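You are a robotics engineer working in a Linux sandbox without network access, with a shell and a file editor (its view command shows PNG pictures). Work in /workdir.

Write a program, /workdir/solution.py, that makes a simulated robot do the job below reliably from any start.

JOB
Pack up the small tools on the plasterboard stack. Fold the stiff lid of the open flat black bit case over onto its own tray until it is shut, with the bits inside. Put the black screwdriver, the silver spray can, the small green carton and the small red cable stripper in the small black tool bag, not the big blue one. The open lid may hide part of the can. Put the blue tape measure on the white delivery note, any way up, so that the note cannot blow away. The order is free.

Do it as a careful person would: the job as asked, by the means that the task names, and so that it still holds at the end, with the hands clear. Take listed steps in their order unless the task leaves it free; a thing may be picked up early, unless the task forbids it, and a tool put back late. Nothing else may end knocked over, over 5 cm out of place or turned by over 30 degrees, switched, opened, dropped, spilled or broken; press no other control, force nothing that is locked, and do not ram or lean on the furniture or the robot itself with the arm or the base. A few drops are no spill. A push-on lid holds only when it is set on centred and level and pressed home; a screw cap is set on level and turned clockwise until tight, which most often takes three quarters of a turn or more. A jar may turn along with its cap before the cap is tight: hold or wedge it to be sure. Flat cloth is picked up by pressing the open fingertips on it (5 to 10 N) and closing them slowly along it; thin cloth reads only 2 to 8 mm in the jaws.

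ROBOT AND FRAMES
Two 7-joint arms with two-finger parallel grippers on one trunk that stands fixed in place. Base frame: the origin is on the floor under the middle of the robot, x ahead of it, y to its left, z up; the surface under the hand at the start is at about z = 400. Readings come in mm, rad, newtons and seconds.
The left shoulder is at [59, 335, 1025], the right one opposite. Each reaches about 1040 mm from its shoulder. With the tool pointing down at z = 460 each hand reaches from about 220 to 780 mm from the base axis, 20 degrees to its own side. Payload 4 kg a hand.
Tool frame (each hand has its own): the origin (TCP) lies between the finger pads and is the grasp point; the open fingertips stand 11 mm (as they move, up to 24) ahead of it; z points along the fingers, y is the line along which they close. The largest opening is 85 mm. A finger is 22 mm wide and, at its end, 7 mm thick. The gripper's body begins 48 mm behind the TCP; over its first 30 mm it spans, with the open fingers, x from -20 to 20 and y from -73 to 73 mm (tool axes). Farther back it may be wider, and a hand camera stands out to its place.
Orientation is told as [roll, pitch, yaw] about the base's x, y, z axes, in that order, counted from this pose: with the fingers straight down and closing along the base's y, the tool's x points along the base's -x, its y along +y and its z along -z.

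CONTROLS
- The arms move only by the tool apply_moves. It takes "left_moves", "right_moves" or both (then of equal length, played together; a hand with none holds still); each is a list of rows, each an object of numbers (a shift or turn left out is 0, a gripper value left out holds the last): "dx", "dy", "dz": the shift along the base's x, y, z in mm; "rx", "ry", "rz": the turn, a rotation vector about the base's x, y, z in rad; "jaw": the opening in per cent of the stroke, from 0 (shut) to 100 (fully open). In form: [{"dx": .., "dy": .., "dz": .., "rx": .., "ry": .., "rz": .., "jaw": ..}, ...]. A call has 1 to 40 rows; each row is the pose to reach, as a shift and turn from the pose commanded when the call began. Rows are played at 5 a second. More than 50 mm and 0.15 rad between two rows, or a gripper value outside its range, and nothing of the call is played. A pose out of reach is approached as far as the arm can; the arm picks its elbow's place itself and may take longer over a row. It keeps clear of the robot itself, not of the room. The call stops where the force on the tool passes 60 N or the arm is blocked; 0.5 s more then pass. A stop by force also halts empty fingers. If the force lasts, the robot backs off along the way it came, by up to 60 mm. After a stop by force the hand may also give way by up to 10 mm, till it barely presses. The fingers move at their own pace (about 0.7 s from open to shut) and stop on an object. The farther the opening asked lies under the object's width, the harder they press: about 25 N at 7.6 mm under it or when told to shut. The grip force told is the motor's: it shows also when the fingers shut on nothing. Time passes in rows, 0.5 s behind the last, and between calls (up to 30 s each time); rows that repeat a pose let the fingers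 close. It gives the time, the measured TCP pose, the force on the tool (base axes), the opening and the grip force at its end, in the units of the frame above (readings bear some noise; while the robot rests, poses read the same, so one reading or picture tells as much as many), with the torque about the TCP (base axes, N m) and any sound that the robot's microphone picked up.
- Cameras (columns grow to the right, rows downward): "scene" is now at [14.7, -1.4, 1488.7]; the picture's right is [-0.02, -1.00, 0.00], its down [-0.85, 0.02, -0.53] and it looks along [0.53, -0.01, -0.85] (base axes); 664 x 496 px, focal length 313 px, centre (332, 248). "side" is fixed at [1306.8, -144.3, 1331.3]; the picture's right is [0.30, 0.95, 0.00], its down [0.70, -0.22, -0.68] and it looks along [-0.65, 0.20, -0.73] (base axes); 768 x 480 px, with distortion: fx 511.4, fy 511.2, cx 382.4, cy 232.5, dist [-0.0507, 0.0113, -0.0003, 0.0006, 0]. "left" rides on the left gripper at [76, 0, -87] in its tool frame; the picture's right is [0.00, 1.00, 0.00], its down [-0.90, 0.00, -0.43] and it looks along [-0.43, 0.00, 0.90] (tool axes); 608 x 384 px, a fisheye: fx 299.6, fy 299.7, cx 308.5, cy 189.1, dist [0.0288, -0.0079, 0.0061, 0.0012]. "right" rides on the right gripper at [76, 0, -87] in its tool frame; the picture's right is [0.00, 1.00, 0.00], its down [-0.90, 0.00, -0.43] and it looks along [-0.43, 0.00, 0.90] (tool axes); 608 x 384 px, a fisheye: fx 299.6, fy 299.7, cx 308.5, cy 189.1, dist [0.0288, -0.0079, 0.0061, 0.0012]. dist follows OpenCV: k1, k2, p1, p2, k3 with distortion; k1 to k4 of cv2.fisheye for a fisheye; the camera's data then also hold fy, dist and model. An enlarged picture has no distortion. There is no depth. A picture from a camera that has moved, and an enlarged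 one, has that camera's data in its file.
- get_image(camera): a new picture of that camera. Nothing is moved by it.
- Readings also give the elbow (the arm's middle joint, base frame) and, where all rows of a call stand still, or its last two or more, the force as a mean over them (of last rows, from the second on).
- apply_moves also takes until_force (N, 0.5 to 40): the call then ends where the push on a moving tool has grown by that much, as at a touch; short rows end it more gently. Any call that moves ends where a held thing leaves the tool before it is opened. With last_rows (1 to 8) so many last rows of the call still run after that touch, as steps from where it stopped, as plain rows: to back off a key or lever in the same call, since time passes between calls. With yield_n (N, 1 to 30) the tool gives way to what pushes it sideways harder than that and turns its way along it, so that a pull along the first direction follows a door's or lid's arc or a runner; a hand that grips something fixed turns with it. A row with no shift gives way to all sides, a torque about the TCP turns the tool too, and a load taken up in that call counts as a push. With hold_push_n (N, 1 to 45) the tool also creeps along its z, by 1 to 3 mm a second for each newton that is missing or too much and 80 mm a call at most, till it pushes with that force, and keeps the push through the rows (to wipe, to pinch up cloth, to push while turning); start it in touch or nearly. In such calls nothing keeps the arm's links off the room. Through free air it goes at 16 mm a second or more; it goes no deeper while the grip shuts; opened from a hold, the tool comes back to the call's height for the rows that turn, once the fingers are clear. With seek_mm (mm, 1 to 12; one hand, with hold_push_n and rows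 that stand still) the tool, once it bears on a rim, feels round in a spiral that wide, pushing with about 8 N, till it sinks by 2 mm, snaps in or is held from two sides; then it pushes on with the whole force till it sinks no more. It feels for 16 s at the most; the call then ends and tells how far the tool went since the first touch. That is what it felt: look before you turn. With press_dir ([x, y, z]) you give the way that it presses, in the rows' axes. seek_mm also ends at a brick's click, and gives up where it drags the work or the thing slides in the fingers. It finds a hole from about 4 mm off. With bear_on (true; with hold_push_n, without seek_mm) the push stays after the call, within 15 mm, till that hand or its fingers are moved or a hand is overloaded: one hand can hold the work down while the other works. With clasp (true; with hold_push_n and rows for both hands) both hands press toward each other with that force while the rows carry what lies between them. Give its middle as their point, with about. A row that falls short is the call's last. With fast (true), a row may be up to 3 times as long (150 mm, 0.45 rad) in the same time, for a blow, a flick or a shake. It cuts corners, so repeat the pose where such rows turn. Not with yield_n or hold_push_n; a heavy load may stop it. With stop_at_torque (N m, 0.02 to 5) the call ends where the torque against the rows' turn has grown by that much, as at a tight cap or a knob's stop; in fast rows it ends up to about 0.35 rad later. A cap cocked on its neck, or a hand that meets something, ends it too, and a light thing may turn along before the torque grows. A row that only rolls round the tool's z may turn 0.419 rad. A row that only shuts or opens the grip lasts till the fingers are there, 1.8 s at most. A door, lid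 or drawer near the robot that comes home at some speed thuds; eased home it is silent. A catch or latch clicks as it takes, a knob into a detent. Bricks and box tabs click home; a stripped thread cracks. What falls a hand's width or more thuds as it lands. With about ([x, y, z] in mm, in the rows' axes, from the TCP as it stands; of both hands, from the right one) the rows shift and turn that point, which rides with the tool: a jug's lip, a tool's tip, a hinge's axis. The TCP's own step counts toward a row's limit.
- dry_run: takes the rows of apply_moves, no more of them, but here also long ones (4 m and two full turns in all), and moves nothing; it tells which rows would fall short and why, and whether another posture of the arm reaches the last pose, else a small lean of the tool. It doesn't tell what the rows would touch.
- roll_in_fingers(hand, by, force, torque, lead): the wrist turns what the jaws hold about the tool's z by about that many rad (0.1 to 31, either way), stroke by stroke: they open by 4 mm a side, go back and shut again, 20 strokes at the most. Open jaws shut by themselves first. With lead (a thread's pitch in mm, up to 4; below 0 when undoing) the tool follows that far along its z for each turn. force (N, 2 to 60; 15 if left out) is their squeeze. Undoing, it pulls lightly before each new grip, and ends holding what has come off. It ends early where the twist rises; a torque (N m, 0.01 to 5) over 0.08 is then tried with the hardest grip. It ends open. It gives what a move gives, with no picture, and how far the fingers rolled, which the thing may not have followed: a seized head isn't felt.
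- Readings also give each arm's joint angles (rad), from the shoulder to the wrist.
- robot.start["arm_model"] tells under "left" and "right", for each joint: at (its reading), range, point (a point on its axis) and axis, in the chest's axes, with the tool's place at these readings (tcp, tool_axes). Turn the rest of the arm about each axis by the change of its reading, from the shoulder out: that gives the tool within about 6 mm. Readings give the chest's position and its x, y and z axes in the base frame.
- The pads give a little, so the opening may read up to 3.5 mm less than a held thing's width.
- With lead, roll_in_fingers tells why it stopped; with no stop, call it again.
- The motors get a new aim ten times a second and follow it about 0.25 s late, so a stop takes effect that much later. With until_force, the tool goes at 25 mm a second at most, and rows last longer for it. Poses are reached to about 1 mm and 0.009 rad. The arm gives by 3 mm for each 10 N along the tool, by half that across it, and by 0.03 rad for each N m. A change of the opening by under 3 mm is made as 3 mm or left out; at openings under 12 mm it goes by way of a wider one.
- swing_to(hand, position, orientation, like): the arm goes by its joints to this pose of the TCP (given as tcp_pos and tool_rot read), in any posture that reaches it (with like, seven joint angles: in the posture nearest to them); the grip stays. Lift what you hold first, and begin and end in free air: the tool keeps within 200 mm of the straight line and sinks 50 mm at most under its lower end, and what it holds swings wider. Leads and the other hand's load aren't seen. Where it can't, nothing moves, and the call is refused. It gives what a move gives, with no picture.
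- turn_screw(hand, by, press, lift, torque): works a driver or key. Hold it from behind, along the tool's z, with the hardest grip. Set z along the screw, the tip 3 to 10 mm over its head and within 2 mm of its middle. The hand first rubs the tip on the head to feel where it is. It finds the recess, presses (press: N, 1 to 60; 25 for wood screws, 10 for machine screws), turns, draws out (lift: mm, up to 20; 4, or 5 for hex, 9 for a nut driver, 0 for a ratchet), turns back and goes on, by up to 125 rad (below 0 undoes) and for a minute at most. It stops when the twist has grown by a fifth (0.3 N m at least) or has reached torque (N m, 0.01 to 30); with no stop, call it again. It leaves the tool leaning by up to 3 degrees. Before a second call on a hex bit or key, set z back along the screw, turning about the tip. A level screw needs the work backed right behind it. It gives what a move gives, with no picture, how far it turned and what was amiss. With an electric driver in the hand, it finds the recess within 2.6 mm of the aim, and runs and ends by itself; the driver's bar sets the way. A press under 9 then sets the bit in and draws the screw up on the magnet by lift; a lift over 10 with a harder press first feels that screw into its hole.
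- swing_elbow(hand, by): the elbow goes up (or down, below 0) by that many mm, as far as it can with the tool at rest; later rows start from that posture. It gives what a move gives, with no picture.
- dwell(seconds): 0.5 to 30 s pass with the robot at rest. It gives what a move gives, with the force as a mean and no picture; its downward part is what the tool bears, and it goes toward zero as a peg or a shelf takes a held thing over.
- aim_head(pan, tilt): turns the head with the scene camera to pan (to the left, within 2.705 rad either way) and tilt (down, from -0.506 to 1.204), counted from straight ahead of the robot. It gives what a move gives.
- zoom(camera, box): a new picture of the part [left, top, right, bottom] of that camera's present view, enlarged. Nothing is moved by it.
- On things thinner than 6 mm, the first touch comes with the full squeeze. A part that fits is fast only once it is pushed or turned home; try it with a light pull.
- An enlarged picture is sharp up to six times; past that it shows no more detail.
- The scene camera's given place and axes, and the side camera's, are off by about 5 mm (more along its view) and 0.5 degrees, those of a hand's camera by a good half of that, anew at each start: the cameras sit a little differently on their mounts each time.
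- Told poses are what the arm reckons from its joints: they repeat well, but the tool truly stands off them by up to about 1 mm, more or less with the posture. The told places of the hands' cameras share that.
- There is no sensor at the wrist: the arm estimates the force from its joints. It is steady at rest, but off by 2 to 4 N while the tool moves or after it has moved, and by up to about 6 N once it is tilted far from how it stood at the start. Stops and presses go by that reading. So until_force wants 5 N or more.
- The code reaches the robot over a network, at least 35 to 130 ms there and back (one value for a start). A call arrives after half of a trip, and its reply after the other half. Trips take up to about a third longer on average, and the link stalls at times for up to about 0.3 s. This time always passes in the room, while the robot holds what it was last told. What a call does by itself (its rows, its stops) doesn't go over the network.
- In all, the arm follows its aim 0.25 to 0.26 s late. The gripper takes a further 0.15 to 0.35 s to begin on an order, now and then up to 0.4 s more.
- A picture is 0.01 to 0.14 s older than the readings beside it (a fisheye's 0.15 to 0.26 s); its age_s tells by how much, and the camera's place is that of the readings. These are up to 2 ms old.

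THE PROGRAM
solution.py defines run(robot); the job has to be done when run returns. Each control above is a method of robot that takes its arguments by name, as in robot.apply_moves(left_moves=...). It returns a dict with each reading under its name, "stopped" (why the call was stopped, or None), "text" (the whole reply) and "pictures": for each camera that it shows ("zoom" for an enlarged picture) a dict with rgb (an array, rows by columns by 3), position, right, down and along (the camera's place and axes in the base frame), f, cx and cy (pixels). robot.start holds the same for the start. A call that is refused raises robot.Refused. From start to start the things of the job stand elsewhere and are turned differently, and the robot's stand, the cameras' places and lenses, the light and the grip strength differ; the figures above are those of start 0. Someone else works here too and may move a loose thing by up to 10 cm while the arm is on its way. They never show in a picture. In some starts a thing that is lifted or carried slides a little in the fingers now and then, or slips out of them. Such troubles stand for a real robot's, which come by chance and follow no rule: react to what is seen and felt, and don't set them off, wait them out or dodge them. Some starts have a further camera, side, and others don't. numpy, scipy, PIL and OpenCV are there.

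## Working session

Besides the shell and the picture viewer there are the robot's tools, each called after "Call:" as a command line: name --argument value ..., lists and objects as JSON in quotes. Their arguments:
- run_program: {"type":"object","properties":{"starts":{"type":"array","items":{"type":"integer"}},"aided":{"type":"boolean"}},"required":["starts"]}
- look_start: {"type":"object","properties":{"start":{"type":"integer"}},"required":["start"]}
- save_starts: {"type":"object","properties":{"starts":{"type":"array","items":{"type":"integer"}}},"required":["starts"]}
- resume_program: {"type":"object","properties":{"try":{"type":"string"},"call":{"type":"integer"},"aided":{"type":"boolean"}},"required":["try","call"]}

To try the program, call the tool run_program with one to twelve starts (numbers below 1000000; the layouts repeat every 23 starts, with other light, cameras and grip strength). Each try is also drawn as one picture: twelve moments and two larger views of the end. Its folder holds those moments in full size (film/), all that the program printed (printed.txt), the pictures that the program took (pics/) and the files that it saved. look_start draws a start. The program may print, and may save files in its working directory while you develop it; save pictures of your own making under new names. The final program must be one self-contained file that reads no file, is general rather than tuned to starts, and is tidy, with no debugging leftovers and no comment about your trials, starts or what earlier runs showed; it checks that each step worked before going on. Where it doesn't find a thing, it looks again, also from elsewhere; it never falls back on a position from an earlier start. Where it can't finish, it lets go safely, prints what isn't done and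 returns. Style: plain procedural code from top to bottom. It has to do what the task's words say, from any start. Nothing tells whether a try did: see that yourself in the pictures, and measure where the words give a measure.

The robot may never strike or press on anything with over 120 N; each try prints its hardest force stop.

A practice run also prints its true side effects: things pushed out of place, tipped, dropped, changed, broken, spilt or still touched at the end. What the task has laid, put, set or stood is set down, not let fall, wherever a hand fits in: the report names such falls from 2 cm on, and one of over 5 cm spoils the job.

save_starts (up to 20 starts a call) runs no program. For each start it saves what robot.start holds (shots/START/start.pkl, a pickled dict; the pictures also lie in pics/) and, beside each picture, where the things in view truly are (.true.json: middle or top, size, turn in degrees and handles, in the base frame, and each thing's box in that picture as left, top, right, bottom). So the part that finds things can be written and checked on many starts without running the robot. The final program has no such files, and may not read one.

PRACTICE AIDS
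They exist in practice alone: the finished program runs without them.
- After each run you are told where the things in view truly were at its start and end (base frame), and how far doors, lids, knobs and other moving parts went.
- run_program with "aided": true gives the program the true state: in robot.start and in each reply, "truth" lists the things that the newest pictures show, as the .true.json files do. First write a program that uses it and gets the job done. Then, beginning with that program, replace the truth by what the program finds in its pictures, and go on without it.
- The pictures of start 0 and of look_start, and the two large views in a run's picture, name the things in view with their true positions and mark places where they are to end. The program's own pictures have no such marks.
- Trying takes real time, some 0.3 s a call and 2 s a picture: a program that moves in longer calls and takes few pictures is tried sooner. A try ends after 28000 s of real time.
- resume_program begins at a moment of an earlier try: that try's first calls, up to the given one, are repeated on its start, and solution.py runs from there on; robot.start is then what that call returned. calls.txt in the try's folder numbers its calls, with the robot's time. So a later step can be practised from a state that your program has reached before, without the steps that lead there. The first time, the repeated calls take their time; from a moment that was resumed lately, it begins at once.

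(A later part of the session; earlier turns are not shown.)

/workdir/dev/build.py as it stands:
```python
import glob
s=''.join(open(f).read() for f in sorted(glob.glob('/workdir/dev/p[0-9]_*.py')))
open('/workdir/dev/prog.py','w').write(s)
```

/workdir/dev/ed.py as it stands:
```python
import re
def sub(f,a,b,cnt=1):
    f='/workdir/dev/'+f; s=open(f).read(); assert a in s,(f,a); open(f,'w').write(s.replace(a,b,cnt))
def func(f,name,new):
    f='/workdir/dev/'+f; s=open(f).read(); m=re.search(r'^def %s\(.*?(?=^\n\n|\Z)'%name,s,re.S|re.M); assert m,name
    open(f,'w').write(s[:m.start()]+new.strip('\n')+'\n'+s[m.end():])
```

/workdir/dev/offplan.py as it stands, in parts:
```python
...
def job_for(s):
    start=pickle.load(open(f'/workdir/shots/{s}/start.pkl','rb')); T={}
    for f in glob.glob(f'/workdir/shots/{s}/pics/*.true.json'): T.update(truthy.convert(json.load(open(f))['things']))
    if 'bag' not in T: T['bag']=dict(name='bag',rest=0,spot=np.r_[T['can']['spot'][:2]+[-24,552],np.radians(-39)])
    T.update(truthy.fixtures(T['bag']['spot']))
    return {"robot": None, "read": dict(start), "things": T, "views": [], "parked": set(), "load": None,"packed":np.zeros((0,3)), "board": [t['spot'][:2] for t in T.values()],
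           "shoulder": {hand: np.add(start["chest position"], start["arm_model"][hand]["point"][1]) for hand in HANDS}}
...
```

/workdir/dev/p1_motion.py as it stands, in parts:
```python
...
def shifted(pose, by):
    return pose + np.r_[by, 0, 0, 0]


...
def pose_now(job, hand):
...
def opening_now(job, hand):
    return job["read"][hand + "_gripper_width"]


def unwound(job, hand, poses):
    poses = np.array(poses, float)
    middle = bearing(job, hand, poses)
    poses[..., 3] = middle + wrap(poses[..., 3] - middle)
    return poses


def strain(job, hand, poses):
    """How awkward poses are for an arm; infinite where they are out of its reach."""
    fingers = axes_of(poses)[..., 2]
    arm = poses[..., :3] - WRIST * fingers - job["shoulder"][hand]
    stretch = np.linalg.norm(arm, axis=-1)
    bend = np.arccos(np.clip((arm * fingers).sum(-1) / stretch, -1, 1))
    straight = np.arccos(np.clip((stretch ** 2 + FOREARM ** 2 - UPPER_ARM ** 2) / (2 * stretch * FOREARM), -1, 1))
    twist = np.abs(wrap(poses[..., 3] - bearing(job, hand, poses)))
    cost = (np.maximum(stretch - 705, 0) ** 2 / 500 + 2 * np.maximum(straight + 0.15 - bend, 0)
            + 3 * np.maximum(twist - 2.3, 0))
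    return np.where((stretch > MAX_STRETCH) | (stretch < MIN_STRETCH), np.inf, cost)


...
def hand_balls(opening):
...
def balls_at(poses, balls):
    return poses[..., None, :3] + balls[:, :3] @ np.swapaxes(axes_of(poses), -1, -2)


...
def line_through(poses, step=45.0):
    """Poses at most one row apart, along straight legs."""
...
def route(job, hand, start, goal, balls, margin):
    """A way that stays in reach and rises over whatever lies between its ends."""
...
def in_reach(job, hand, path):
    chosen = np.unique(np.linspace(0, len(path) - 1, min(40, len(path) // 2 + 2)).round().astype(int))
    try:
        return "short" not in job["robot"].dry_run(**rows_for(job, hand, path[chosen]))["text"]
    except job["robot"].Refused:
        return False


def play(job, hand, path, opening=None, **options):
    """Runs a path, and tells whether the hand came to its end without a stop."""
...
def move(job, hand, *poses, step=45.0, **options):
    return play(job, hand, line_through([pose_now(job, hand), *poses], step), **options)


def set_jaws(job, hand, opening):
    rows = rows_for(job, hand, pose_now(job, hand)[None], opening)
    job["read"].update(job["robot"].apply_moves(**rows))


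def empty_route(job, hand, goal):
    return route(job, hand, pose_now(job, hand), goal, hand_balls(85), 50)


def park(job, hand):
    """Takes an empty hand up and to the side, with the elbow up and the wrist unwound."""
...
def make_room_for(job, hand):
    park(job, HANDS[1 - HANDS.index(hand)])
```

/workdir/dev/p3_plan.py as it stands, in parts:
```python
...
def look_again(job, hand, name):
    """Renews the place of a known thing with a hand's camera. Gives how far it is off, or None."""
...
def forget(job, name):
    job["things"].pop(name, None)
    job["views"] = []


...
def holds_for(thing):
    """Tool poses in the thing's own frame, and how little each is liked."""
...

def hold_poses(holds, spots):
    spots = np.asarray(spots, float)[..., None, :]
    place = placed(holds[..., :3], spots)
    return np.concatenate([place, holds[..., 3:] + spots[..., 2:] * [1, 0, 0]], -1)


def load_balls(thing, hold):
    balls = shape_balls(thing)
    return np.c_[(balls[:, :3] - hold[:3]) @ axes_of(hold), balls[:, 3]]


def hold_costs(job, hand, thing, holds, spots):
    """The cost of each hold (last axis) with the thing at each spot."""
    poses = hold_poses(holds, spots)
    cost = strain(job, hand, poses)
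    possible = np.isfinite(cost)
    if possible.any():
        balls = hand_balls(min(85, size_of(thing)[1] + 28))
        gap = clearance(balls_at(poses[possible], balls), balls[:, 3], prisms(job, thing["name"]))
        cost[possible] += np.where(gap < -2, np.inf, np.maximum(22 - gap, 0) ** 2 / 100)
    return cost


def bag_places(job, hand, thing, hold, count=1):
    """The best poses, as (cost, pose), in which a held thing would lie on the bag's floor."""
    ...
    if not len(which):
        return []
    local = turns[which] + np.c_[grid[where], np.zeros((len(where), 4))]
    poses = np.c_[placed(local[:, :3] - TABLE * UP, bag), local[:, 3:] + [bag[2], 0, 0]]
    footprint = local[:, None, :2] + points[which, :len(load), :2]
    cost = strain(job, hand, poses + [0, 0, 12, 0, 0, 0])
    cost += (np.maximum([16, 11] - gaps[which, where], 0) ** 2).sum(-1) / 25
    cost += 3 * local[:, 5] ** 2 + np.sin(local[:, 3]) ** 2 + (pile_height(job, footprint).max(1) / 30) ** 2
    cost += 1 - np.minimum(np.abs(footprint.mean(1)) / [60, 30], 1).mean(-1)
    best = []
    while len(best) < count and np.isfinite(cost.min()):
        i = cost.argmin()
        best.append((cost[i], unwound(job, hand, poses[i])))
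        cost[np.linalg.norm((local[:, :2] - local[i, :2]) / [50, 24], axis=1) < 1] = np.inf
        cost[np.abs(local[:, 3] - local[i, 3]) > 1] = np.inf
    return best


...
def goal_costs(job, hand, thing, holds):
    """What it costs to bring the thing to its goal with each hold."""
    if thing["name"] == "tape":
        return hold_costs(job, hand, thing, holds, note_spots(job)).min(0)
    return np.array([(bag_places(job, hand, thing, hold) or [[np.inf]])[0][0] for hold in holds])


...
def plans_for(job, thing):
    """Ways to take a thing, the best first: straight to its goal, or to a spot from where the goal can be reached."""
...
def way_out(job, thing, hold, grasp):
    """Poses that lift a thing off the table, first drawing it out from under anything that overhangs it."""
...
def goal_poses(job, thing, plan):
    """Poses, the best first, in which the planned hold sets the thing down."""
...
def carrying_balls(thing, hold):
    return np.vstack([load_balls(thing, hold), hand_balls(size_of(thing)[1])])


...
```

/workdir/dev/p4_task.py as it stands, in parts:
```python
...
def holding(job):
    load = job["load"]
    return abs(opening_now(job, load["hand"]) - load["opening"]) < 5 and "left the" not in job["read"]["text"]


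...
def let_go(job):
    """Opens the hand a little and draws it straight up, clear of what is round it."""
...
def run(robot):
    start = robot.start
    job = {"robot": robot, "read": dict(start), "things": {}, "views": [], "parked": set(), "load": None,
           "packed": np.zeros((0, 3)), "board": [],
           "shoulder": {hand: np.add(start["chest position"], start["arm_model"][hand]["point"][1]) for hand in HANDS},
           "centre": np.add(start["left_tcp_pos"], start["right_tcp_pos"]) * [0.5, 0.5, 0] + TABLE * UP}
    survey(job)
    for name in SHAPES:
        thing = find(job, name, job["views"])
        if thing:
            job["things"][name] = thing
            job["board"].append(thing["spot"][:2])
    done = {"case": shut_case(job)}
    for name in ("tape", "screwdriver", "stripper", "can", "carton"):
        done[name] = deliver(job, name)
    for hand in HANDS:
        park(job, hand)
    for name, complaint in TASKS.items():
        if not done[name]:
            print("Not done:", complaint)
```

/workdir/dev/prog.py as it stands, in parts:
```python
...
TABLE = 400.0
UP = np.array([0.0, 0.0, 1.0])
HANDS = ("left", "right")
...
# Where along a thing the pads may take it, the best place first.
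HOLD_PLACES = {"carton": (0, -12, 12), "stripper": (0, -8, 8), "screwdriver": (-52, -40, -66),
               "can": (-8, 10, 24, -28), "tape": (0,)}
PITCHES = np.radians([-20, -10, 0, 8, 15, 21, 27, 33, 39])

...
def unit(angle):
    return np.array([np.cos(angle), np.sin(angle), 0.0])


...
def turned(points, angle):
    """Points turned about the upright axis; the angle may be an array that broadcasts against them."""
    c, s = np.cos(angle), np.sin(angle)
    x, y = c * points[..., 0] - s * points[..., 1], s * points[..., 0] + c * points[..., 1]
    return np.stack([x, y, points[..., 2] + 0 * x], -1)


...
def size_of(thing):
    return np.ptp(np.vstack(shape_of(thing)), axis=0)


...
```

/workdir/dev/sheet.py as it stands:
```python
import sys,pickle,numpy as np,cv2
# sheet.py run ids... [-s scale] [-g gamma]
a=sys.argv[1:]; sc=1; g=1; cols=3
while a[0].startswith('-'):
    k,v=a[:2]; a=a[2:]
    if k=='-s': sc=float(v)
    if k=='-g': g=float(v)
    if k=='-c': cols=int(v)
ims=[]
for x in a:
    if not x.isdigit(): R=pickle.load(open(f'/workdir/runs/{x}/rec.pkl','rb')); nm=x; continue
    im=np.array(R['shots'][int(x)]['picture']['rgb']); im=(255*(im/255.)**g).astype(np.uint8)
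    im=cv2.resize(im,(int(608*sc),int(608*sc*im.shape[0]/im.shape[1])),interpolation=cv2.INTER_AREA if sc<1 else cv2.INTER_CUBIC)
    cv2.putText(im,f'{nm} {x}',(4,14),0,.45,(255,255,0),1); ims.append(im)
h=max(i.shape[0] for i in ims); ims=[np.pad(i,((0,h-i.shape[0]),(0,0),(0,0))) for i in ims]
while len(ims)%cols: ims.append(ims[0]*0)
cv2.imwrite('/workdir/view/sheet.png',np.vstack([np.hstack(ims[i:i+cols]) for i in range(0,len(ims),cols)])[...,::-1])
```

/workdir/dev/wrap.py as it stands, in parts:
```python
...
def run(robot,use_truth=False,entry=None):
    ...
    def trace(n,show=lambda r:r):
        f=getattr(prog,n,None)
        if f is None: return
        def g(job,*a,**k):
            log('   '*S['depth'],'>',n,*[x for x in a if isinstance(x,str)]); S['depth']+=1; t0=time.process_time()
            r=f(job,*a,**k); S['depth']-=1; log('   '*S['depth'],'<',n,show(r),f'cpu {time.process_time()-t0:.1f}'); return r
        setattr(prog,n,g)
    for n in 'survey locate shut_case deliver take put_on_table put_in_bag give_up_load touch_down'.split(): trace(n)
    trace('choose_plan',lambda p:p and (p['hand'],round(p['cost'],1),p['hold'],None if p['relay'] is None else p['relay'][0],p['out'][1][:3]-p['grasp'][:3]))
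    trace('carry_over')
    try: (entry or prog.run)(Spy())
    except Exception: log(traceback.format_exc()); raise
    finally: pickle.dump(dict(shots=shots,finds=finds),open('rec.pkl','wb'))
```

```bash
cd /workdir; awk '/> deliver carton/{f=1} f' runs/010_start10/log.txt | cut -c1-250 | grep -A12 -m1 -B22 "take False"; echo ......; awk '/> deliver carton/{f=1} f' runs/010_start3/log.txt | cut -c1-300 | head -24; echo .....;  awk '/> deliver screwdriver/{f=1} f' runs/010_start7/log.txt | cut -c1-300 | head -24
```

```text
          > touch_down
             #211 388s apply left n=3 [627.0, 73.0, 481.0] w 49.3 25.7 F [-1.2, 0.7, -2.4] J [0.7, 1.5, 0.3, 1.1, -0.2, 0.4, -1.0]
             #212 392s apply left n=21 [628.0, 73.0, 442.0] w 49.3 25.6 F [0.0, 0.4, -0.2] J [0.7, 1.6, 0.3, 1.0, -0.2, 0.4, -1.0] stopped in row 16 (left hand): the force on the tool changed by as much as was asked; the commanded pose now l
          < touch_down 6.080382408510616 cpu 0.0
          #213 393s apply left n=1 [628.0, 73.0, 442.0] w 63.6 0.3 F [-0.4, 0.8, 0.8] J [0.7, 1.6, 0.3, 1.0, -0.2, 0.4, -1.0]
          #214 395s apply left n=6 [626.0, 74.0, 542.0] w 63.6 0.0 F [-0.3, -0.7, -0.7] J [0.7, 1.4, 0.3, 1.2, -0.2, 0.4, -1.0]
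          #215 396s apply left n=1 [627.0, 74.0, 542.0] w 85.3 0.0 F [0.4, 0.4, 0.4] J [0.7, 1.4, 0.3, 1.2, -0.2, 0.4, -1.0]
          find carton [27] (array([627.  ,  78.  ,   0.52]), 1, 0) true (array([627.  ,  78.  ,   0.52]), 1) 0.0s
       < put_on_table True cpu 0.1
    < give_up_load None cpu 0.1
    > take carton
       > choose_plan
       < choose_plan ('left', np.float64(7.9), array([-2.25,  0.  , 47.41,  0.  ,  0.26,  0.  ]), None, array([0., 0., 7.])) cpu 2.2
       #219 400s apply left n=3 [625.0, 77.0, 547.0] w 85.3 0.1 F [0.8, -0.9, 0.6] J [0.7, 1.4, 0.3, 1.2, -0.2, 0.4, -1.0]
       find carton [28] (array([627.  ,  78.  ,   0.52]), 1, 0) true (array([627.  ,  78.  ,   0.52]), 1) 0.0s
       > choose_plan
       < choose_plan ('left', np.float64(7.9), array([-2.25,  0.  , 47.41,  0.  ,  0.26,  0.  ]), None, array([0., 0., 7.])) cpu 2.4
       #223 404s apply left n=4 [625.0, 77.0, 481.0] w 68.3 0.0 F [0.2, 2.2, -1.0] J [0.7, 1.5, 0.4, 1.1, -0.2, 0.4, -1.0]
       #224 406s apply left n=8 [625.0, 76.0, 447.0] w 68.3 0.0 F [0.9, 1.1, 1.4] J [0.7, 1.6, 0.3, 1.0, -0.2, 0.4, -1.0]
       #225 408s apply left n=1 [625.0, 77.0, 447.0] w 52.0 26.7 F [0.5, 1.3, 1.3] J [0.7, 1.6, 0.3, 1.0, -0.2, 0.4, -1.0]
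       #226 409s apply left n=1 [625.0, 76.0, 447.0] w 68.3 0.1 F [0.8, 0.7, 1.1] J [0.7, 1.6, 0.3, 1.0, -0.2, 0.4, -1.0]
       #227 410s apply left n=4 [625.0, 77.0, 547.0] w 68.3 0.1 F [0.3, -0.5, -0.5] J [0.7, 1.4, 0.3, 1.2, -0.2, 0.4, -1.0]
    < take False cpu 4.7
    > take carton
       > choose_plan
       < choose_plan ('left', np.float64(7.9), array([-2.25,  0.  , 47.41,  0.  ,  0.26,  0.  ]), None, array([0., 0., 7.])) cpu 2.5
       #230 415s apply left n=3 [625.0, 77.0, 548.0] w 85.3 0.1 F [0.0, 0.2, -0.6] J [0.7, 1.4, 0.3, 1.2, -0.2, 0.4, -1.0]
       find carton [29] (array([628.  ,  77.  ,   0.52]), 1, 0) true (array([628.  ,  77.  ,   0.52]), 1) 0.0s
       > choose_plan
       < choose_plan ('left', np.float64(7.9), array([-2.25,  0.  , 47.41,  0.  ,  0.26,  0.  ]), None, array([0., 0., 7.])) cpu 2.5
       #234 419s apply left n=4 [626.0, 76.0, 479.0] w 68.3 0.0 F [-0.7, 0.6, 0.7] J [0.7, 1.5, 0.3, 1.1, -0.2, 0.4, -1.0]
       #235 421s apply left n=8 [626.0, 76.0, 448.0] w 68.3 0.0 F [-0.5, 1.0, -0.5] J [0.7, 1.6, 0.4, 1.1, -0.3, 0.4, -1.0]
       #236 423s apply left n=1 [626.0, 76.0, 448.0] w 52.0 26.8 F [0.3, 2.3, -0.9] J [0.7, 1.6, 0.4, 1.0, -0.3, 0.4, -1.0]
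       #237 424s apply left n=1 [626.0, 75.0, 448.0] w 68.0 0.1 F [-0.5, 1.1, -1.7] J [0.7, 1.6, 0.4, 1.0, -0.3, 0.4, -1.0]
       #238 425s apply left n=4 [626.0, 76.0, 548.0] w 68.3 0.1 F [-0.6, 0.8, -2.2] J [0.7, 1.4, 0.3, 1.2, -0.2, 0.4, -1.0]
......
 > deliver carton
    > take carton
       > choose_plan
          dry: left hand would fall short: row 14, 15, 16, 17 (row 14: the arm would meet the robot's body; short by 43.0 mm and 0.017 rad; no clear posture reaches the last pose from h
       < choose_plan ('left', np.float64(11.1), array([ 3.25, -0.  , 35.38,  3.14,  0.47,  0.  ]), None, array([0., 0., 7.])) cpu 1.9
       #134 239s apply left n=25 [345.0, -207.0, 540.0] w 85.3 0.1 F [3.6, 0.4, -0.1] J [1.6, 1.5, 0.6, 1.4, -0.7, 0.2, -0.7]
       find carton [23] (array([ 349. , -208. ,    2.9]), 0, 0) true (array([ 349. , -208. ,    2.9]), 0) 0.0s
       > choose_plan
          dry: left hand would fall short: row 2, 3, 4, 5, 6 (row 2: the arm would meet the robot's body; short by 2.0 mm and 0.105 rad; no clear posture reaches the last pose from here
       < choose_plan ('left', np.float64(11.0), array([ 3.25, -0.  , 35.38,  3.14,  0.47,  0.  ]), None, array([0., 0., 7.])) cpu 1.9
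       #139 244s apply left n=4 [346.0, -207.0, 470.0] w 78.5 0.2 F [2.7, 1.3, -0.8] J [1.7, 1.7, 0.8, 1.3, -1.2, 0.3, -0.4]
       #140 245s apply left n=8 [346.0, -207.0, 468.0] w 78.5 0.1 F [3.2, 1.6, 0.8] J [1.7, 1.7, 0.8, 1.3, -1.2, 0.3, -0.4] left hand out of reach, approached as far as the arm can: row 1 (row 1: the arm would meet the robot's body; s
       #141 245s apply left n=1 [346.0, -207.0, 468.0] w 78.5 0.0 F [3.2, 1.5, 0.7] J [1.7, 1.7, 0.8, 1.3, -1.2, 0.3, -0.4]
       #142 247s apply left n=3 [346.0, -208.0, 535.0] w 78.5 0.1 F [1.7, 1.0, -0.4] J [1.7, 1.5, 0.8, 1.4, -1.2, 0.3, -0.3]
    < take False cpu 3.8
    > take carton
       > choose_plan
          dry: left hand would fall short: row 2, 3, 4, 5, 6 (row 2: the arm would meet the robot's body; short by 1.0 mm and 0.122 rad; no clear posture reaches the last pose from here
          dry: left hand would fall short: row 3, 4, 5, 6 (row 3: the arm would meet the robot's body; short by 6.0 mm and 0.0 rad; no clear posture reaches the last pose from here; it 
       < choose_plan ('left', np.float64(11.2), array([ 1.85, -0.  , 35.92,  3.14,  0.26,  0.  ]), None, array([0., 0., 7.])) cpu 1.7
       #147 251s apply left n=4 [347.0, -208.0, 536.0] w 85.3 0.1 F [2.4, -0.7, 0.3] J [1.6, 1.5, 0.8, 1.3, -1.1, 0.6, -0.3]
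       find carton [24] (array([ 349. , -208. ,    2.9]), 0, 0) true (array([ 349. , -208. ,    2.9]), 0) 0.0s
       > choose_plan
          dry: left hand would fall short: row 4, 5, 6, 7 (row 4: the arm would meet the robot's body; short by 32.0 mm and 0.105 rad; no clear posture reaches the last pose from here; 
.....
 > deliver screwdriver
    > take screwdriver
       > choose_plan
          #48 76s apply right n=24 [299.0, -600.0, 950.0] w 85.2 0.1 F [0.4, 0.1, 0.5] J [-0.5, 0.2, 0.4, 1.9, -0.1, 1.0, 0.1]
       < choose_plan ('left', np.float64(1.8), array([-52.  ,   0.  ,  25.63,   0.  ,   0.  ,   0.  ]), None, array([0., 0., 7.])) cpu 0.6
       #51 81s apply left n=22 [470.0, 95.0, 546.0] w 85.2 0.1 F [1.8, -1.9, 0.6] J [0.5, 1.2, 0.0, 1.7, 0.0, 0.2, 0.3]
       find screwdriver [14] (array([506.  ,  57.  ,  -0.82]), 0, 0) true (array([506.  ,  57.  ,  -0.82]), 0) 0.0s
       > choose_plan
       < choose_plan ('left', np.float64(1.1), array([-52.  ,   0.  ,  25.63,   0.  ,   0.  ,   0.  ]), None, array([0., 0., 7.])) cpu 0.6
       #55 83s apply left n=4 [471.0, 95.0, 462.0] w 60.5 0.0 F [0.8, -1.3, -0.2] J [0.5, 1.4, -0.0, 1.5, 0.0, 0.2, 0.3]
       #56 85s apply left n=9 [470.0, 96.0, 441.0] w 60.5 0.1 F [0.3, -2.0, 2.0] J [0.5, 1.5, -0.0, 1.5, 0.0, 0.2, 0.3] stopped in row 7 (left hand): the force on the tool changed by as much as was asked; the commanded pose now li
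       #57 86s apply left n=1 [471.0, 95.0, 441.0] w 60.5 0.5 F [0.3, -1.1, 1.2] J [0.5, 1.5, -0.0, 1.5, 0.0, 0.2, 0.3]
       #58 87s apply left n=3 [470.0, 95.0, 525.0] w 60.5 0.1 F [0.2, -2.5, -0.2] J [0.5, 1.3, -0.0, 1.6, 0.0, 0.2, 0.3]
    < take False cpu 1.2
    > take screwdriver
       > choose_plan
       < choose_plan ('left', np.float64(1.1), array([-52.  ,   0.  ,  25.63,   0.  ,   0.  ,   0.  ]), None, array([0., 0., 7.])) cpu 0.6
       #61 90s apply left n=3 [470.0, 95.0, 525.0] w 85.2 0.2 F [0.1, -2.6, -0.3] J [0.5, 1.3, -0.0, 1.6, 0.0, 0.2, 0.3]
       find screwdriver [15] (array([561.  ,  31.  ,  -0.82]), 0, 0) true (array([561.  ,  31.  ,  -0.82]), 0) 0.0s
       > choose_plan
       < choose_plan ('left', np.float64(0.7), array([-53.61,   0.  ,  26.94,   0.  ,   0.14,   0.  ]), None, array([0., 0., 7.])) cpu 0.5
       #65 92s apply left n=4 [525.0, 71.0, 527.0] w 85.2 0.0 F [1.9, -1.5, -1.1] J [0.4, 1.3, -0.1, 1.6, 0.0, 0.1, 0.3]
       find screwdriver [16] (array([561.  ,  31.  ,  -0.82]), 0, 0) true (array([561.  ,  31.  ,  -0.82]), 0) 0.0s
       > choose_plan
```

```bash
cd /workdir
cd dev; python3 - <<'E'
from ed import *
sub('p0_head.py','''PITCHES = np''','''# The two bulky things get an end of the bag each: how far beyond its middle they are to lie.
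BAG_ENDS = {"can": -58, "carton": 58}
PITCHES = np''')
sub('p0_head.py','"carton": (0, -12, 12)','"carton": (0, -15, 15)')
sub('p0_head.py','"can": (-8, 10, 24, -28)','"can": (-8, 12, -30, 25)')
sub('p1_motion.py','''    cost = (np.maximum(stretch - 705, 0) ** 2 / 500 + 2 * np.maximum(straight + 0.15 - bend, 0)
            + 3 * np.maximum(twist - 2.3, 0))''','''    across = np.arctan2(arm[..., 1], arm[..., 0]) * (-1 if hand == "left" else 1)
    cost = (np.maximum(stretch - 705, 0) ** 2 / 500 + 2 * np.maximum(straight + 0.15 - bend, 0)
            + 3 * np.maximum(twist - 2.3, 0) + 50 * np.maximum(across - 1.17, 0))''')
sub('p3_plan.py','''    cost += 1 - np.minimum(np.abs(footprint.mean(1)) / [60, 30], 1).mean(-1)
''','''    cost += 1 - np.minimum(np.abs(footprint.mean(1)) / [60, 30], 1).mean(-1)
    if thing["name"] in BAG_ENDS:
        beyond = footprint[..., 0].mean(1) * np.sign(unit(bag[2])[:2] @ (bag[:2] - job["shoulder"][hand][:2]))
        cost += 14 * np.maximum(1 - beyond / BAG_ENDS[thing["name"]], 0) ** 2
''')
E
python3 build.py; cat > t1.py <<'E'
from offplan import *
import prog
seen={}
for s in range(23):
    job=job_for(s); seen.setdefault(tuple((job['things']['bag']['spot'][:2]/10).round()),[]).append(s)
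print(seen)
for k,ss in seen.items():
  job=job_for(ss[0]); bag=job['things']['bag']['spot']; out=[]
  for sg in (1,-1):
    prog.BAG_ENDS.update(can=-58*sg,carton=58*sg)
    for n in('can','carton'):
        th=job['things'][n]; H,d=holds_for(th); c=goal_costs(job,'left',th,H)+d; h=H[c.argmin()]; g=bag_places(job,'left',th,h)[0][1]
        ctr=turned(balls_at(g,load_balls(th,h)).mean(0)-bag*[1,1,0],-bag[2])
        out.append(f"{n[:3]} {c.min():.1f} n{(c<c.min()+2).sum()} u{ctr[0]:.0f} v{ctr[1]:.0f} p{np.degrees(h[4]):.0f}")
  print(ss,bag[:2],' | '.join(out))
E
python3 t1.py
```

```text
{(np.float64(78.0), np.float64(36.0)): [0, 4, 10, 14, 22], (np.float64(82.0), np.float64(39.0)): [1, 19, 20], (np.float64(30.0), np.float64(71.0)): [2], (np.float64(85.0), np.float64(36.0)): [3, 8, 9], (np.float64(75.0), np.float64(32.0)): [5], (np.float64(35.0), np.float64(81.0)): [6], (np.float64(82.0), np.float64(32.0)): [7, 11, 13, 16], (np.float64(78.0), np.float64(29.0)): [12], (np.float64(30.0), np.float64(76.0)): [15], (np.float64(86.0), np.float64(36.0)): [17], (np.float64(35.0), np.float64(76.0)): [18], (np.float64(82.0), np.float64(46.0)): [21]}
[0, 4, 10, 14, 22] [784. 357.] can 0.9 n29 u-49 v16 p0 | car 0.6 n47 u63 v12 p27 | can 0.8 n55 u51 v13 p21 | car 0.3 n24 u-60 v18 p0
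[1, 19, 20] [819. 392.] can 1.2 n20 u-48 v16 p8 | car 0.9 n32 u63 v24 p33 | can 1.0 n33 u51 v20 p33 | car 0.6 n18 u-61 v24 p8
[2] [302. 707.] can 0.7 n69 u-50 v13 p15 | car 0.5 n54 u62 v-18 p-20 | can 0.8 n69 u51 v-16 p15 | car 0.3 n54 u-60 v-18 p0
[3, 8, 9] [854. 357.] can 1.8 n11 u-47 v26 p15 | car 1.9 n9 u59 v21 p39 | can 2.2 n12 u52 v29 p33 | car 1.4 n12 u-54 v28 p15
[5] [748. 322.] can 0.8 n37 u-49 v16 p0 | car 0.6 n54 u63 v-12 p27 | can 0.7 n64 u50 v13 p15 | car 0.3 n34 u-60 v18 p0
[6] [352. 807.] can 0.7 n69 u-50 v13 p15 | car 0.3 n54 u60 v18 p0 | can 0.7 n69 u50 v-13 p15 | car 0.3 n54 u-60 v-18 p0
[7, 11, 13, 16] [819. 322.] can 1.1 n18 u-48 v16 p8 | car 0.8 n32 u63 v24 p33 | can 0.9 n33 u51 v20 p33 | car 0.6 n18 u-61 v24 p8
[12] [784. 287.] can 0.9 n27 u-49 v16 p0 | car 0.6 n47 u63 v12 p27 | can 0.8 n53 u51 v13 p21 | car 0.3 n23 u-60 v18 p0
[15] [302. 757.] can 0.7 n69 u-50 v13 p15 | car 0.4 n54 u60 v12 p0 | can 0.7 n69 u50 v-13 p15 | car 0.3 n54 u-60 v-18 p0
[17] [855. 357.] can 1.8 n11 u-47 v26 p15 | car 1.9 n9 u59 v21 p39 | can 2.2 n12 u52 v29 p33 | car 1.4 n12 u-54 v28 p15
[18] [352. 757.] can 0.7 n69 u-50 v13 p15 | car 0.4 n54 u60 v12 p0 | can 0.7 n69 u50 v-13 p15 | car 0.3 n54 u-60 v-18 p0
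[21] [819. 463.] can 1.4 n18 u-47 v18 p15 | car 1.1 n24 u58 v27 p33 | can 1.4 n27 u52 v20 p39 | car 1.0 n20 u-61 v24 p8
```

```bash
cd /workdir/dev; python3 - <<'E'
from ed import *
func('p4_task.py','take','''
def reach_for(job, name):
    """Brings an open hand to just above a thing, looking at it from high up and from close by. Gives the plan."""
    off = np.inf
    for _ in range(6):
        thing = job["things"][name]
        plan = choose_plan(job, thing)
        if plan is None:
            for hand in HANDS:
                park(job, hand)
            break
        hand, hover = plan["hand"], plan["approach"][-1]
        away = hover - pose_now(job, hand)
        if off < 25 and np.linalg.norm(away[:3]) < 40 and np.linalg.norm(away[3:]) < 0.45:
            close = np.r_[hover[:2], TABLE + size_of(thing)[2] + 30, hover[3:]]
            move(job, hand, hover, close, opening=open_for(thing))
            off = look_again(job, hand, name)
            if off is not None and off < 8 and job["things"][name]["rest"] == thing["rest"]:
                return plan
            move(job, hand, hover, opening=85)
        else:
            play(job, hand, plan["approach"], opening=85)
        off = look_again(job, hand, name)
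        if off is None:
            break
    forget(job, name)
    return None


def take(job, name):
    """Picks a thing up and keeps the plan for it as the job's load. Tells whether it is in the hand."""
    plan = reach_for(job, name)
    if plan is None:
        return False
    hand, thing = plan["hand"], job["things"][name]
    grasp, width = grasp_for(job, hand, thing, plan["hold"]), size_of(thing)[1]
    move(job, hand, shifted(grasp, (pose_now(job, hand)[2] - 12 - grasp[2]) * UP), grasp, step=5, until_force=8)
    if np.linalg.norm(pose_now(job, hand)[:3] - grasp[:3]) < 7:
        set_jaws(job, hand, width - 9)
        if -7 < opening_now(job, hand) - width < 13 and job["read"][hand + "_gripper_force"] > 5:
            job["load"] = dict(plan, thing=job["things"].pop(name), opening=opening_now(job, hand),
                               balls=load_balls(thing, plan["hold"]))
            job["views"] = []
            if move(job, hand, *way_out(job, thing, plan["hold"], grasp), step=12) and holding(job):
                return True
            job["things"][name] = thing
            let_go(job)
            return False
    job["missed"].append(grasp)
    set_jaws(job, hand, open_for(thing))
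    move(job, hand, shifted(grasp, 100 * UP))
    return False
''')
func('p3_plan.py','choose_plan','''
def grasp_for(job, hand, thing, hold):
    return unwound(job, hand, hold_poses(hold[None], thing["spot"])[0])


def choose_plan(job, thing):
    """The best plan that has not failed yet and that the arm can follow, from where it stands to the release."""
    for plan in plans_for(job, thing)[:14]:
        hand, hold = plan["hand"], plan["hold"]
        grasp = grasp_for(job, hand, thing, hold)
        if any((np.abs(grasp - missed) < [4, 4, 4, 0.1, 0.1, 0.1]).all() for missed in job["missed"]):
            continue
        make_room_for(job, hand)
        approach = empty_route(job, hand, shifted(grasp, 100 * UP))
        out = way_out(job, thing, hold, grasp)
        taking = np.vstack([approach, line_through([approach[-1], grasp, *out])])
        if not in_reach(job, hand, taking):
            continue
        for goal in goal_poses(job, thing, plan)[:2]:
            carry = route(job, hand, out[-1], goal, carrying_balls(thing, hold), 25)
            if in_reach(job, hand, np.vstack([taking, carry, line_through([carry[-1], shifted(goal, 10 * UP)])])):
                return dict(plan, approach=approach)
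    return None
''')
sub('p3_plan.py','def hold_poses(','''def open_for(thing):
    return min(85, size_of(thing)[1] + 28)


def hold_poses(''')
sub('p3_plan.py','hand_balls(min(85, size_of(thing)[1] + 28))','hand_balls(open_for(thing))')
sub('p4_task.py','"packed": np.zeros((0, 3)),','"packed": np.zeros((0, 3)), "missed": [],')
sub('wrap.py',",p['out'][1][:3]-p['grasp'][:3]))","))")
sub('wrap.py',"round(p['cost'],1)","round(float(p['cost']),1)")
sub('offplan.py','"packed":np.zeros((0,3)),','"packed":np.zeros((0,3)),"missed":[],')
E
python3 build.py; python3 -c "import prog"
```

```text
(no output)
```

Call:
run_program --starts '[11,12,13,14,15,16,17,18]' --aided true

```text
start 11: the program ran to its end; ended at 414 s after 243 calls; force stops 0; side effects: none; picture: runs/011_start11/film.png
truly, at the start (base frame, mm): bit case lid middle [679.0, -214.0, 468.0], turned to 100.0 degrees (shut 0.0, open 110.0); flat screwdriver middle [566.0, 71.0, 415.0], turned -45.0 degrees; small tool bag top [819.0, 322.0, 421.0], turned -39.0 degrees; silicone spray can middle [843.0, -230.0, 426.0], turned -81.0 degrees; cable stripper middle [719.0, 90.0, 413.0], turned 27.0 degrees; panel pins box middle [374.0, -244.0, 420.0], turned -51.0 degrees; tape measure middle [493.0, -216.0, 433.0], turned 128.0 degrees; delivery note middle [474.0, -78.0, 400.0], its own corners [[383.0, -84.0, 400.0], [450.0, -165.0, 400.0], [564.0, -71.0, 400.0], [498.0, 10.0, 400.0]], 100% lying open; driver bit middle [599.0, -172.0, 407.0], turned -57.0 degrees; driver bit middle [612.0, -156.0, 407.0], turned -62.0 degrees; driver bit middle [640.0, -152.0, 407.0], turned -52.0 degrees; bit case middle [638.0, -150.0, 405.0], turned -147.0 degrees
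truly, at the end (base frame, mm): bit case lid middle [638.0, -147.0, 419.0], turned to -0.0 degrees (shut 0.0, open 110.0); flat screwdriver middle [802.0, 301.0, 450.0], turned -61.0 degrees; small tool bag top [819.0, 322.0, 421.0], turned -39.0 degrees; silicone spray can middle [822.0, 400.0, 466.0], turned -114.0 degrees; cable stripper middle [853.0, 291.0, 434.0], turned -37.0 degrees; panel pins box middle [835.0, 299.0, 472.0], turned -40.0 degrees; tape measure middle [474.0, -78.0, 434.0], turned 130.0 degrees; delivery note middle [474.0, -78.0, 400.0], its own corners [[383.0, -84.0, 400.0], [450.0, -165.0, 400.0], [564.0, -71.0, 400.0], [498.0, 10.0, 400.0]], 100% lying open
truly, parts that move: bit case lid turns from 0 (shut) to 110 (open) degrees: 100 at the start, -0 to 100 on the way, -0 at the end

start 12: the program ran to its end; ended at 346 s after 191 calls; force stops 0; side effects: none; picture: runs/011_start12/film.png
truly, at the start (base frame, mm): bit case lid middle [644.0, -249.0, 468.0], turned to 100.0 degrees (shut 0.0, open 110.0); flat screwdriver middle [532.0, 94.0, 415.0], turned 150.0 degrees; small tool bag top [784.0, 287.0, 421.0], turned -39.0 degrees; silicone spray can middle [808.0, -265.0, 426.0], turned -81.0 degrees; cable stripper middle [507.0, -6.0, 413.0], turned -20.0 degrees; panel pins box middle [403.0, -256.0, 420.0], turned -86.0 degrees; tape measure middle [496.0, -306.0, 433.0], turned 31.0 degrees; delivery note middle [438.0, -113.0, 400.0], its own corners [[348.0, -119.0, 400.0], [415.0, -200.0, 400.0], [529.0, -107.0, 400.0], [462.0, -25.0, 400.0]], 100% lying open
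truly, at the end (base frame, mm): bit case lid middle [601.0, -183.0, 419.0], turned to -0.0 degrees (shut 0.0, open 110.0); flat screwdriver middle [767.0, 297.0, 437.0], turned 137.0 degrees; small tool bag top [784.0, 286.0, 421.0], turned -39.0 degrees; silicone spray can middle [818.0, 339.0, 461.0], turned -128.0 degrees; cable stripper middle [743.0, 258.0, 441.0], turned 135.0 degrees; panel pins box middle [795.0, 262.0, 472.0], turned -15.0 degrees; tape measure middle [438.0, -114.0, 434.0], turned 39.0 degrees; delivery note middle [438.0, -113.0, 400.0], its own corners [[348.0, -119.0, 400.0], [415.0, -201.0, 400.0], [529.0, -107.0, 400.0], [462.0, -25.0, 400.0]], 100% lying open
truly, parts that move: bit case lid turns from 0 (shut) to 110 (open) degrees: 100 at the start, -0 to 100 on the way, -0 at the end

start 13: the program ran to its end; ended at 572 s after 352 calls; force stops 0; side effects: none; picture: runs/011_start13/film.png
truly, at the start (base frame, mm): bit case lid middle [679.0, -213.0, 468.0], turned to 100.0 degrees (shut 0.0, open 110.0); flat screwdriver middle [508.0, 94.0, 415.0], turned -144.0 degrees; small tool bag top [819.0, 322.0, 421.0], turned -39.0 degrees; silicone spray can middle [843.0, -230.0, 426.0], turned -81.0 degrees; cable stripper middle [740.0, 121.0, 413.0], turned -46.0 degrees; panel pins box middle [438.0, -316.0, 420.0], turned 54.0 degrees; tape measure middle [700.0, -370.0, 433.0], turned -136.0 degrees; delivery note middle [474.0, -78.0, 400.0], its own corners [[383.0, -84.0, 400.0], [450.0, -165.0, 400.0], [564.0, -71.0, 400.0], [498.0, 10.0, 400.0]], 100% lying open; coiled wire offcut middle [660.0, 223.0, 402.0]; sheath scrap middle [677.0, 30.0, 403.0], turned -25.0 degrees; blue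 wire offcut middle [648.0, 290.0, 409.0]
truly, at the end (base frame, mm): bit case lid middle [638.0, -147.0, 419.0], turned to -0.0 degrees (shut 0.0, open 110.0); flat screwdriver middle [800.0, 311.0, 454.0], turned 165.0 degrees; small tool bag top [819.0, 322.0, 421.0], turned -39.0 degrees; silicone spray can middle [783.0, 348.0, 469.0], turned 106.0 degrees; cable stripper middle [740.0, 121.0, 413.0], turned -46.0 degrees; panel pins box middle [847.0, 228.0, 460.0], turned 140.0 degrees; tape measure middle [475.0, -78.0, 434.0], turned -78.0 degrees; delivery note middle [473.0, -79.0, 400.0], its own corners [[383.0, -86.0, 400.0], [450.0, -166.0, 400.0], [564.0, -71.0, 400.0], [496.0, 9.0, 400.0]], 100% lying open
truly, parts that move: bit case lid turns from 0 (shut) to 110 (open) degrees: 100 at the start, -0 to 100 on the way, -0 at the end
Not done: the cable stripper is not in the bag

start 14: the program ran to its end; ended at 443 s after 256 calls; force stops 0; side effects: stack scrap was pushed out of place; cable stripper was let fall 3 cm into its place; picture: runs/011_start14/film.png
truly, at the start (base frame, mm): bit case lid middle [644.0, -178.0, 468.0], turned to 100.0 degrees (shut 0.0, open 110.0); flat screwdriver middle [526.0, 146.0, 415.0], turned -22.0 degrees; silicone spray can middle [808.0, -195.0, 426.0], turned -81.0 degrees; cable stripper middle [707.0, 84.0, 413.0], turned -162.0 degrees; panel pins box middle [407.0, -319.0, 420.0], turned -142.0 degrees; tape measure middle [641.0, -248.0, 433.0], turned 172.0 degrees; delivery note middle [438.0, -42.0, 400.0], its own corners [[348.0, -49.0, 400.0], [415.0, -130.0, 400.0], [529.0, -36.0, 400.0], [462.0, 45.0, 400.0]], 100% lying open; driver bit middle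 [564.0, -136.0, 407.0], turned -57.0 degrees; sheath scrap middle [641.0, 65.0, 403.0], turned -25.0 degrees; coiled wire offcut middle [625.0, 258.0, 402.0]
truly, at the end (base frame, mm): bit case lid middle [603.0, -111.0, 419.0], turned to -0.0 degrees (shut 0.0, open 110.0); flat screwdriver middle [774.0, 352.0, 440.0], turned -45.0 degrees; silicone spray can middle [783.0, 438.0, 464.0], turned -127.0 degrees; cable stripper middle [864.0, 383.0, 436.0], turned 139.0 degrees; panel pins box middle [848.0, 319.0, 475.0], turned 154.0 degrees; tape measure middle [437.0, -41.0, 434.0], turned 159.0 degrees; delivery note middle [438.0, -42.0, 400.0], its own corners [[348.0, -49.0, 400.0], [415.0, -130.0, 400.0], [529.0, -36.0, 400.0], [462.0, 45.0, 400.0]], 100% lying open
truly, parts that move: bit case lid turns from 0 (shut) to 110 (open) degrees: 100 at the start, -0 to 100 on the way, -0 at the end

start 15: the program ran to its end; ended at 352 s after 225 calls; force stops 0; side effects: bit case was pushed out of place; picture: runs/011_start15/film.png
truly, at the start (base frame, mm): bit case lid middle [581.0, 279.0, 468.0], turned to 100.0 degrees (shut 0.0, open 110.0); flat screwdriver middle [296.0, 373.0, 415.0], turned 5.0 degrees; small tool bag top [302.0, 757.0, 421.0], turned 6.0 degrees; silicone spray can middle [709.0, 384.0, 426.0], turned -36.0 degrees; cable stripper middle [570.0, 691.0, 413.0], turned -35.0 degrees; panel pins box middle [297.0, 114.0, 420.0], turned 172.0 degrees; tape measure middle [416.0, 107.0, 433.0], turned 2.0 degrees; delivery note middle [340.0, 230.0, 400.0], its own corners [[281.0, 161.0, 400.0], [385.0, 151.0, 400.0], [399.0, 299.0, 400.0], [295.0, 309.0, 400.0]], 100% lying open; sheath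 scrap middle [408.0, 450.0, 403.0], turned 20.0 degrees
truly, at the end (base frame, mm): bit case lid middle [439.0, 312.0, 422.0], turned to 2.3 degrees (shut 0.0, open 110.0); flat screwdriver middle [301.0, 753.0, 434.0], turned 2.0 degrees; silicone spray can middle [291.0, 818.0, 465.0], turned 100.0 degrees; cable stripper middle [346.0, 739.0, 446.0], turned 178.0 degrees; panel pins box middle [331.0, 764.0, 466.0], turned 6.0 degrees; tape measure middle [315.0, 230.0, 434.0], turned 4.0 degrees; delivery note middle [316.0, 230.0, 400.0], its own corners [[269.0, 152.0, 400.0], [374.0, 160.0, 400.0], [363.0, 308.0, 400.0], [258.0, 300.0, 400.0]], 100% lying open
truly, parts that move: bit case lid turns from 0 (shut) to 110 (open) degrees: 100 at the start, 2.3 to 100 on the way, 2.3 at the end

start 16: the program ran to its end; ended at 327 s after 184 calls; force stops 0; side effects: none; picture: runs/011_start16/film.png
truly, at the start (base frame, mm): bit case lid middle [679.0, -213.0, 468.0], turned to 100.0 degrees (shut 0.0, open 110.0); flat screwdriver middle [549.0, 80.0, 415.0], turned 137.0 degrees; small tool bag top [819.0, 322.0, 421.0], turned -39.0 degrees; silicone spray can middle [843.0, -230.0, 426.0], turned -81.0 degrees; cable stripper middle [707.0, 81.0, 413.0], turned 159.0 degrees; panel pins box middle [303.0, -107.0, 420.0], turned 149.0 degrees; tape measure middle [527.0, -434.0, 433.0], turned -107.0 degrees; delivery note middle [474.0, -78.0, 400.0], its own corners [[383.0, -84.0, 400.0], [450.0, -165.0, 400.0], [564.0, -71.0, 400.0], [498.0, 10.0, 400.0]], 100% lying open; blue wire offcut middle [648.0, 290.0, 409.0]; coiled wire offcut middle [660.0, 223.0, 402.0]
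truly, at the end (base frame, mm): bit case lid middle [638.0, -147.0, 419.0], turned to -0.0 degrees (shut 0.0, open 110.0); flat screwdriver middle [786.0, 300.0, 454.0], turned 165.0 degrees; small tool bag top [819.0, 322.0, 421.0], turned -39.0 degrees; silicone spray can middle [791.0, 370.0, 474.0], turned -113.0 degrees; cable stripper middle [802.0, 335.0, 448.0], turned 155.0 degrees; panel pins box middle [892.0, 312.0, 474.0], turned -46.0 degrees; tape measure middle [473.0, -77.0, 434.0], turned -80.0 degrees; delivery note middle [474.0, -78.0, 400.0], its own corners [[383.0, -84.0, 400.0], [450.0, -165.0, 400.0], [564.0, -71.0, 400.0], [498.0, 10.0, 400.0]], 100% lying open
truly, parts that move: bit case lid turns from 0 (shut) to 110 (open) degrees: 100 at the start, -0 to 100 on the way, -0 at the end

start 17: the program ran to its end; ended at 309 s after 183 calls; force stops 0; side effects: none; picture: runs/011_start17/film.png
truly, at the start (base frame, mm): bit case lid middle [714.0, -178.0, 468.0], turned to 100.0 degrees (shut 0.0, open 110.0); flat screwdriver middle [601.0, 106.0, 415.0], turned -45.0 degrees; silicone spray can middle [879.0, -195.0, 426.0], turned -81.0 degrees; cable stripper middle [827.0, 86.0, 413.0], turned -24.0 degrees; panel pins box middle [406.0, -113.0, 420.0], turned -8.0 degrees; tape measure middle [528.0, -309.0, 433.0], turned 13.0 degrees; delivery note middle [509.0, -42.0, 400.0], its own corners [[419.0, -49.0, 400.0], [485.0, -130.0, 400.0], [600.0, -36.0, 400.0], [533.0, 45.0, 400.0]], 100% lying open; coiled wire offcut middle [696.0, 258.0, 402.0]; sheath scrap middle [712.0, 65.0, 403.0], turned -25.0 degrees; blue wire offcut middle [684.0, 325.0, 409.0]; water pump pliers middle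 [824.0, 317.0, 429.0], turned -39.0 degrees; small tool bag middle [855.0, 357.0, 497.0], turned -39.0 degrees
truly, at the end (base frame, mm): bit case lid middle [673.0, -111.0, 419.0], turned to -0.0 degrees (shut 0.0, open 110.0); flat screwdriver middle [856.0, 347.0, 448.0], turned -41.0 degrees; silicone spray can middle [850.0, 433.0, 466.0], turned -147.0 degrees; cable stripper middle [924.0, 396.0, 435.0], turned -40.0 degrees; panel pins box middle [925.0, 340.0, 474.0], turned -30.0 degrees; tape measure middle [508.0, -41.0, 434.0], turned 12.0 degrees; delivery note middle [509.0, -42.0, 400.0], its own corners [[418.0, -49.0, 400.0], [486.0, -130.0, 400.0], [599.0, -34.0, 400.0], [532.0, 46.0, 400.0]], 100% lying open
truly, parts that move: bit case lid turns from 0 (shut) to 110 (open) degrees: 100 at the start, -0 to 100 on the way, -0 at the end

start 18: the program ran to its end; ended at 394 s after 248 calls; force stops 0; side effects: none; picture: runs/011_start18/film.png
truly, at the start (base frame, mm): bit case lid middle [631.0, 279.0, 468.0], turned to 100.0 degrees (shut 0.0, open 110.0); flat screwdriver middle [306.0, 436.0, 415.0], turned -165.0 degrees; small tool bag top [352.0, 757.0, 421.0], turned 6.0 degrees; silicone spray can middle [759.0, 384.0, 426.0], turned -36.0 degrees; cable stripper middle [602.0, 649.0, 413.0], turned 103.0 degrees; panel pins box middle [444.0, 30.0, 420.0], turned -10.0 degrees; tape measure middle [546.0, 78.0, 433.0], turned -164.0 degrees; delivery note middle [390.0, 230.0, 400.0], its own corners [[331.0, 161.0, 400.0], [435.0, 151.0, 400.0], [449.0, 299.0, 400.0], [345.0, 309.0, 400.0]], 100% lying open; small tool bag middle [352.0, 757.0, 497.0], turned 6.0 degrees; water pump pliers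 middle [358.0, 707.0, 429.0], turned 6.0 degrees; coiled wire offcut middle [309.0, 574.0, 402.0]
truly, at the end (base frame, mm): bit case lid middle [556.0, 295.0, 419.0], turned to -0.0 degrees (shut 0.0, open 110.0); flat screwdriver middle [340.0, 701.0, 441.0], turned -171.0 degrees; silicone spray can middle [346.0, 756.0, 461.0], turned -6.0 degrees; cable stripper middle [282.0, 746.0, 440.0], turned -175.0 degrees; panel pins box middle [401.0, 818.0, 461.0], turned -174.0 degrees; tape measure middle [389.0, 230.0, 434.0], turned 175.0 degrees; delivery note middle [390.0, 230.0, 400.0], its own corners [[331.0, 161.0, 400.0], [435.0, 151.0, 400.0], [450.0, 298.0, 400.0], [345.0, 309.0, 400.0]], 100% lying open
truly, parts that move: bit case lid turns from 0 (shut) to 110 (open) degrees: 100 at the start, -0 to 100 on the way, -0 at the end
```

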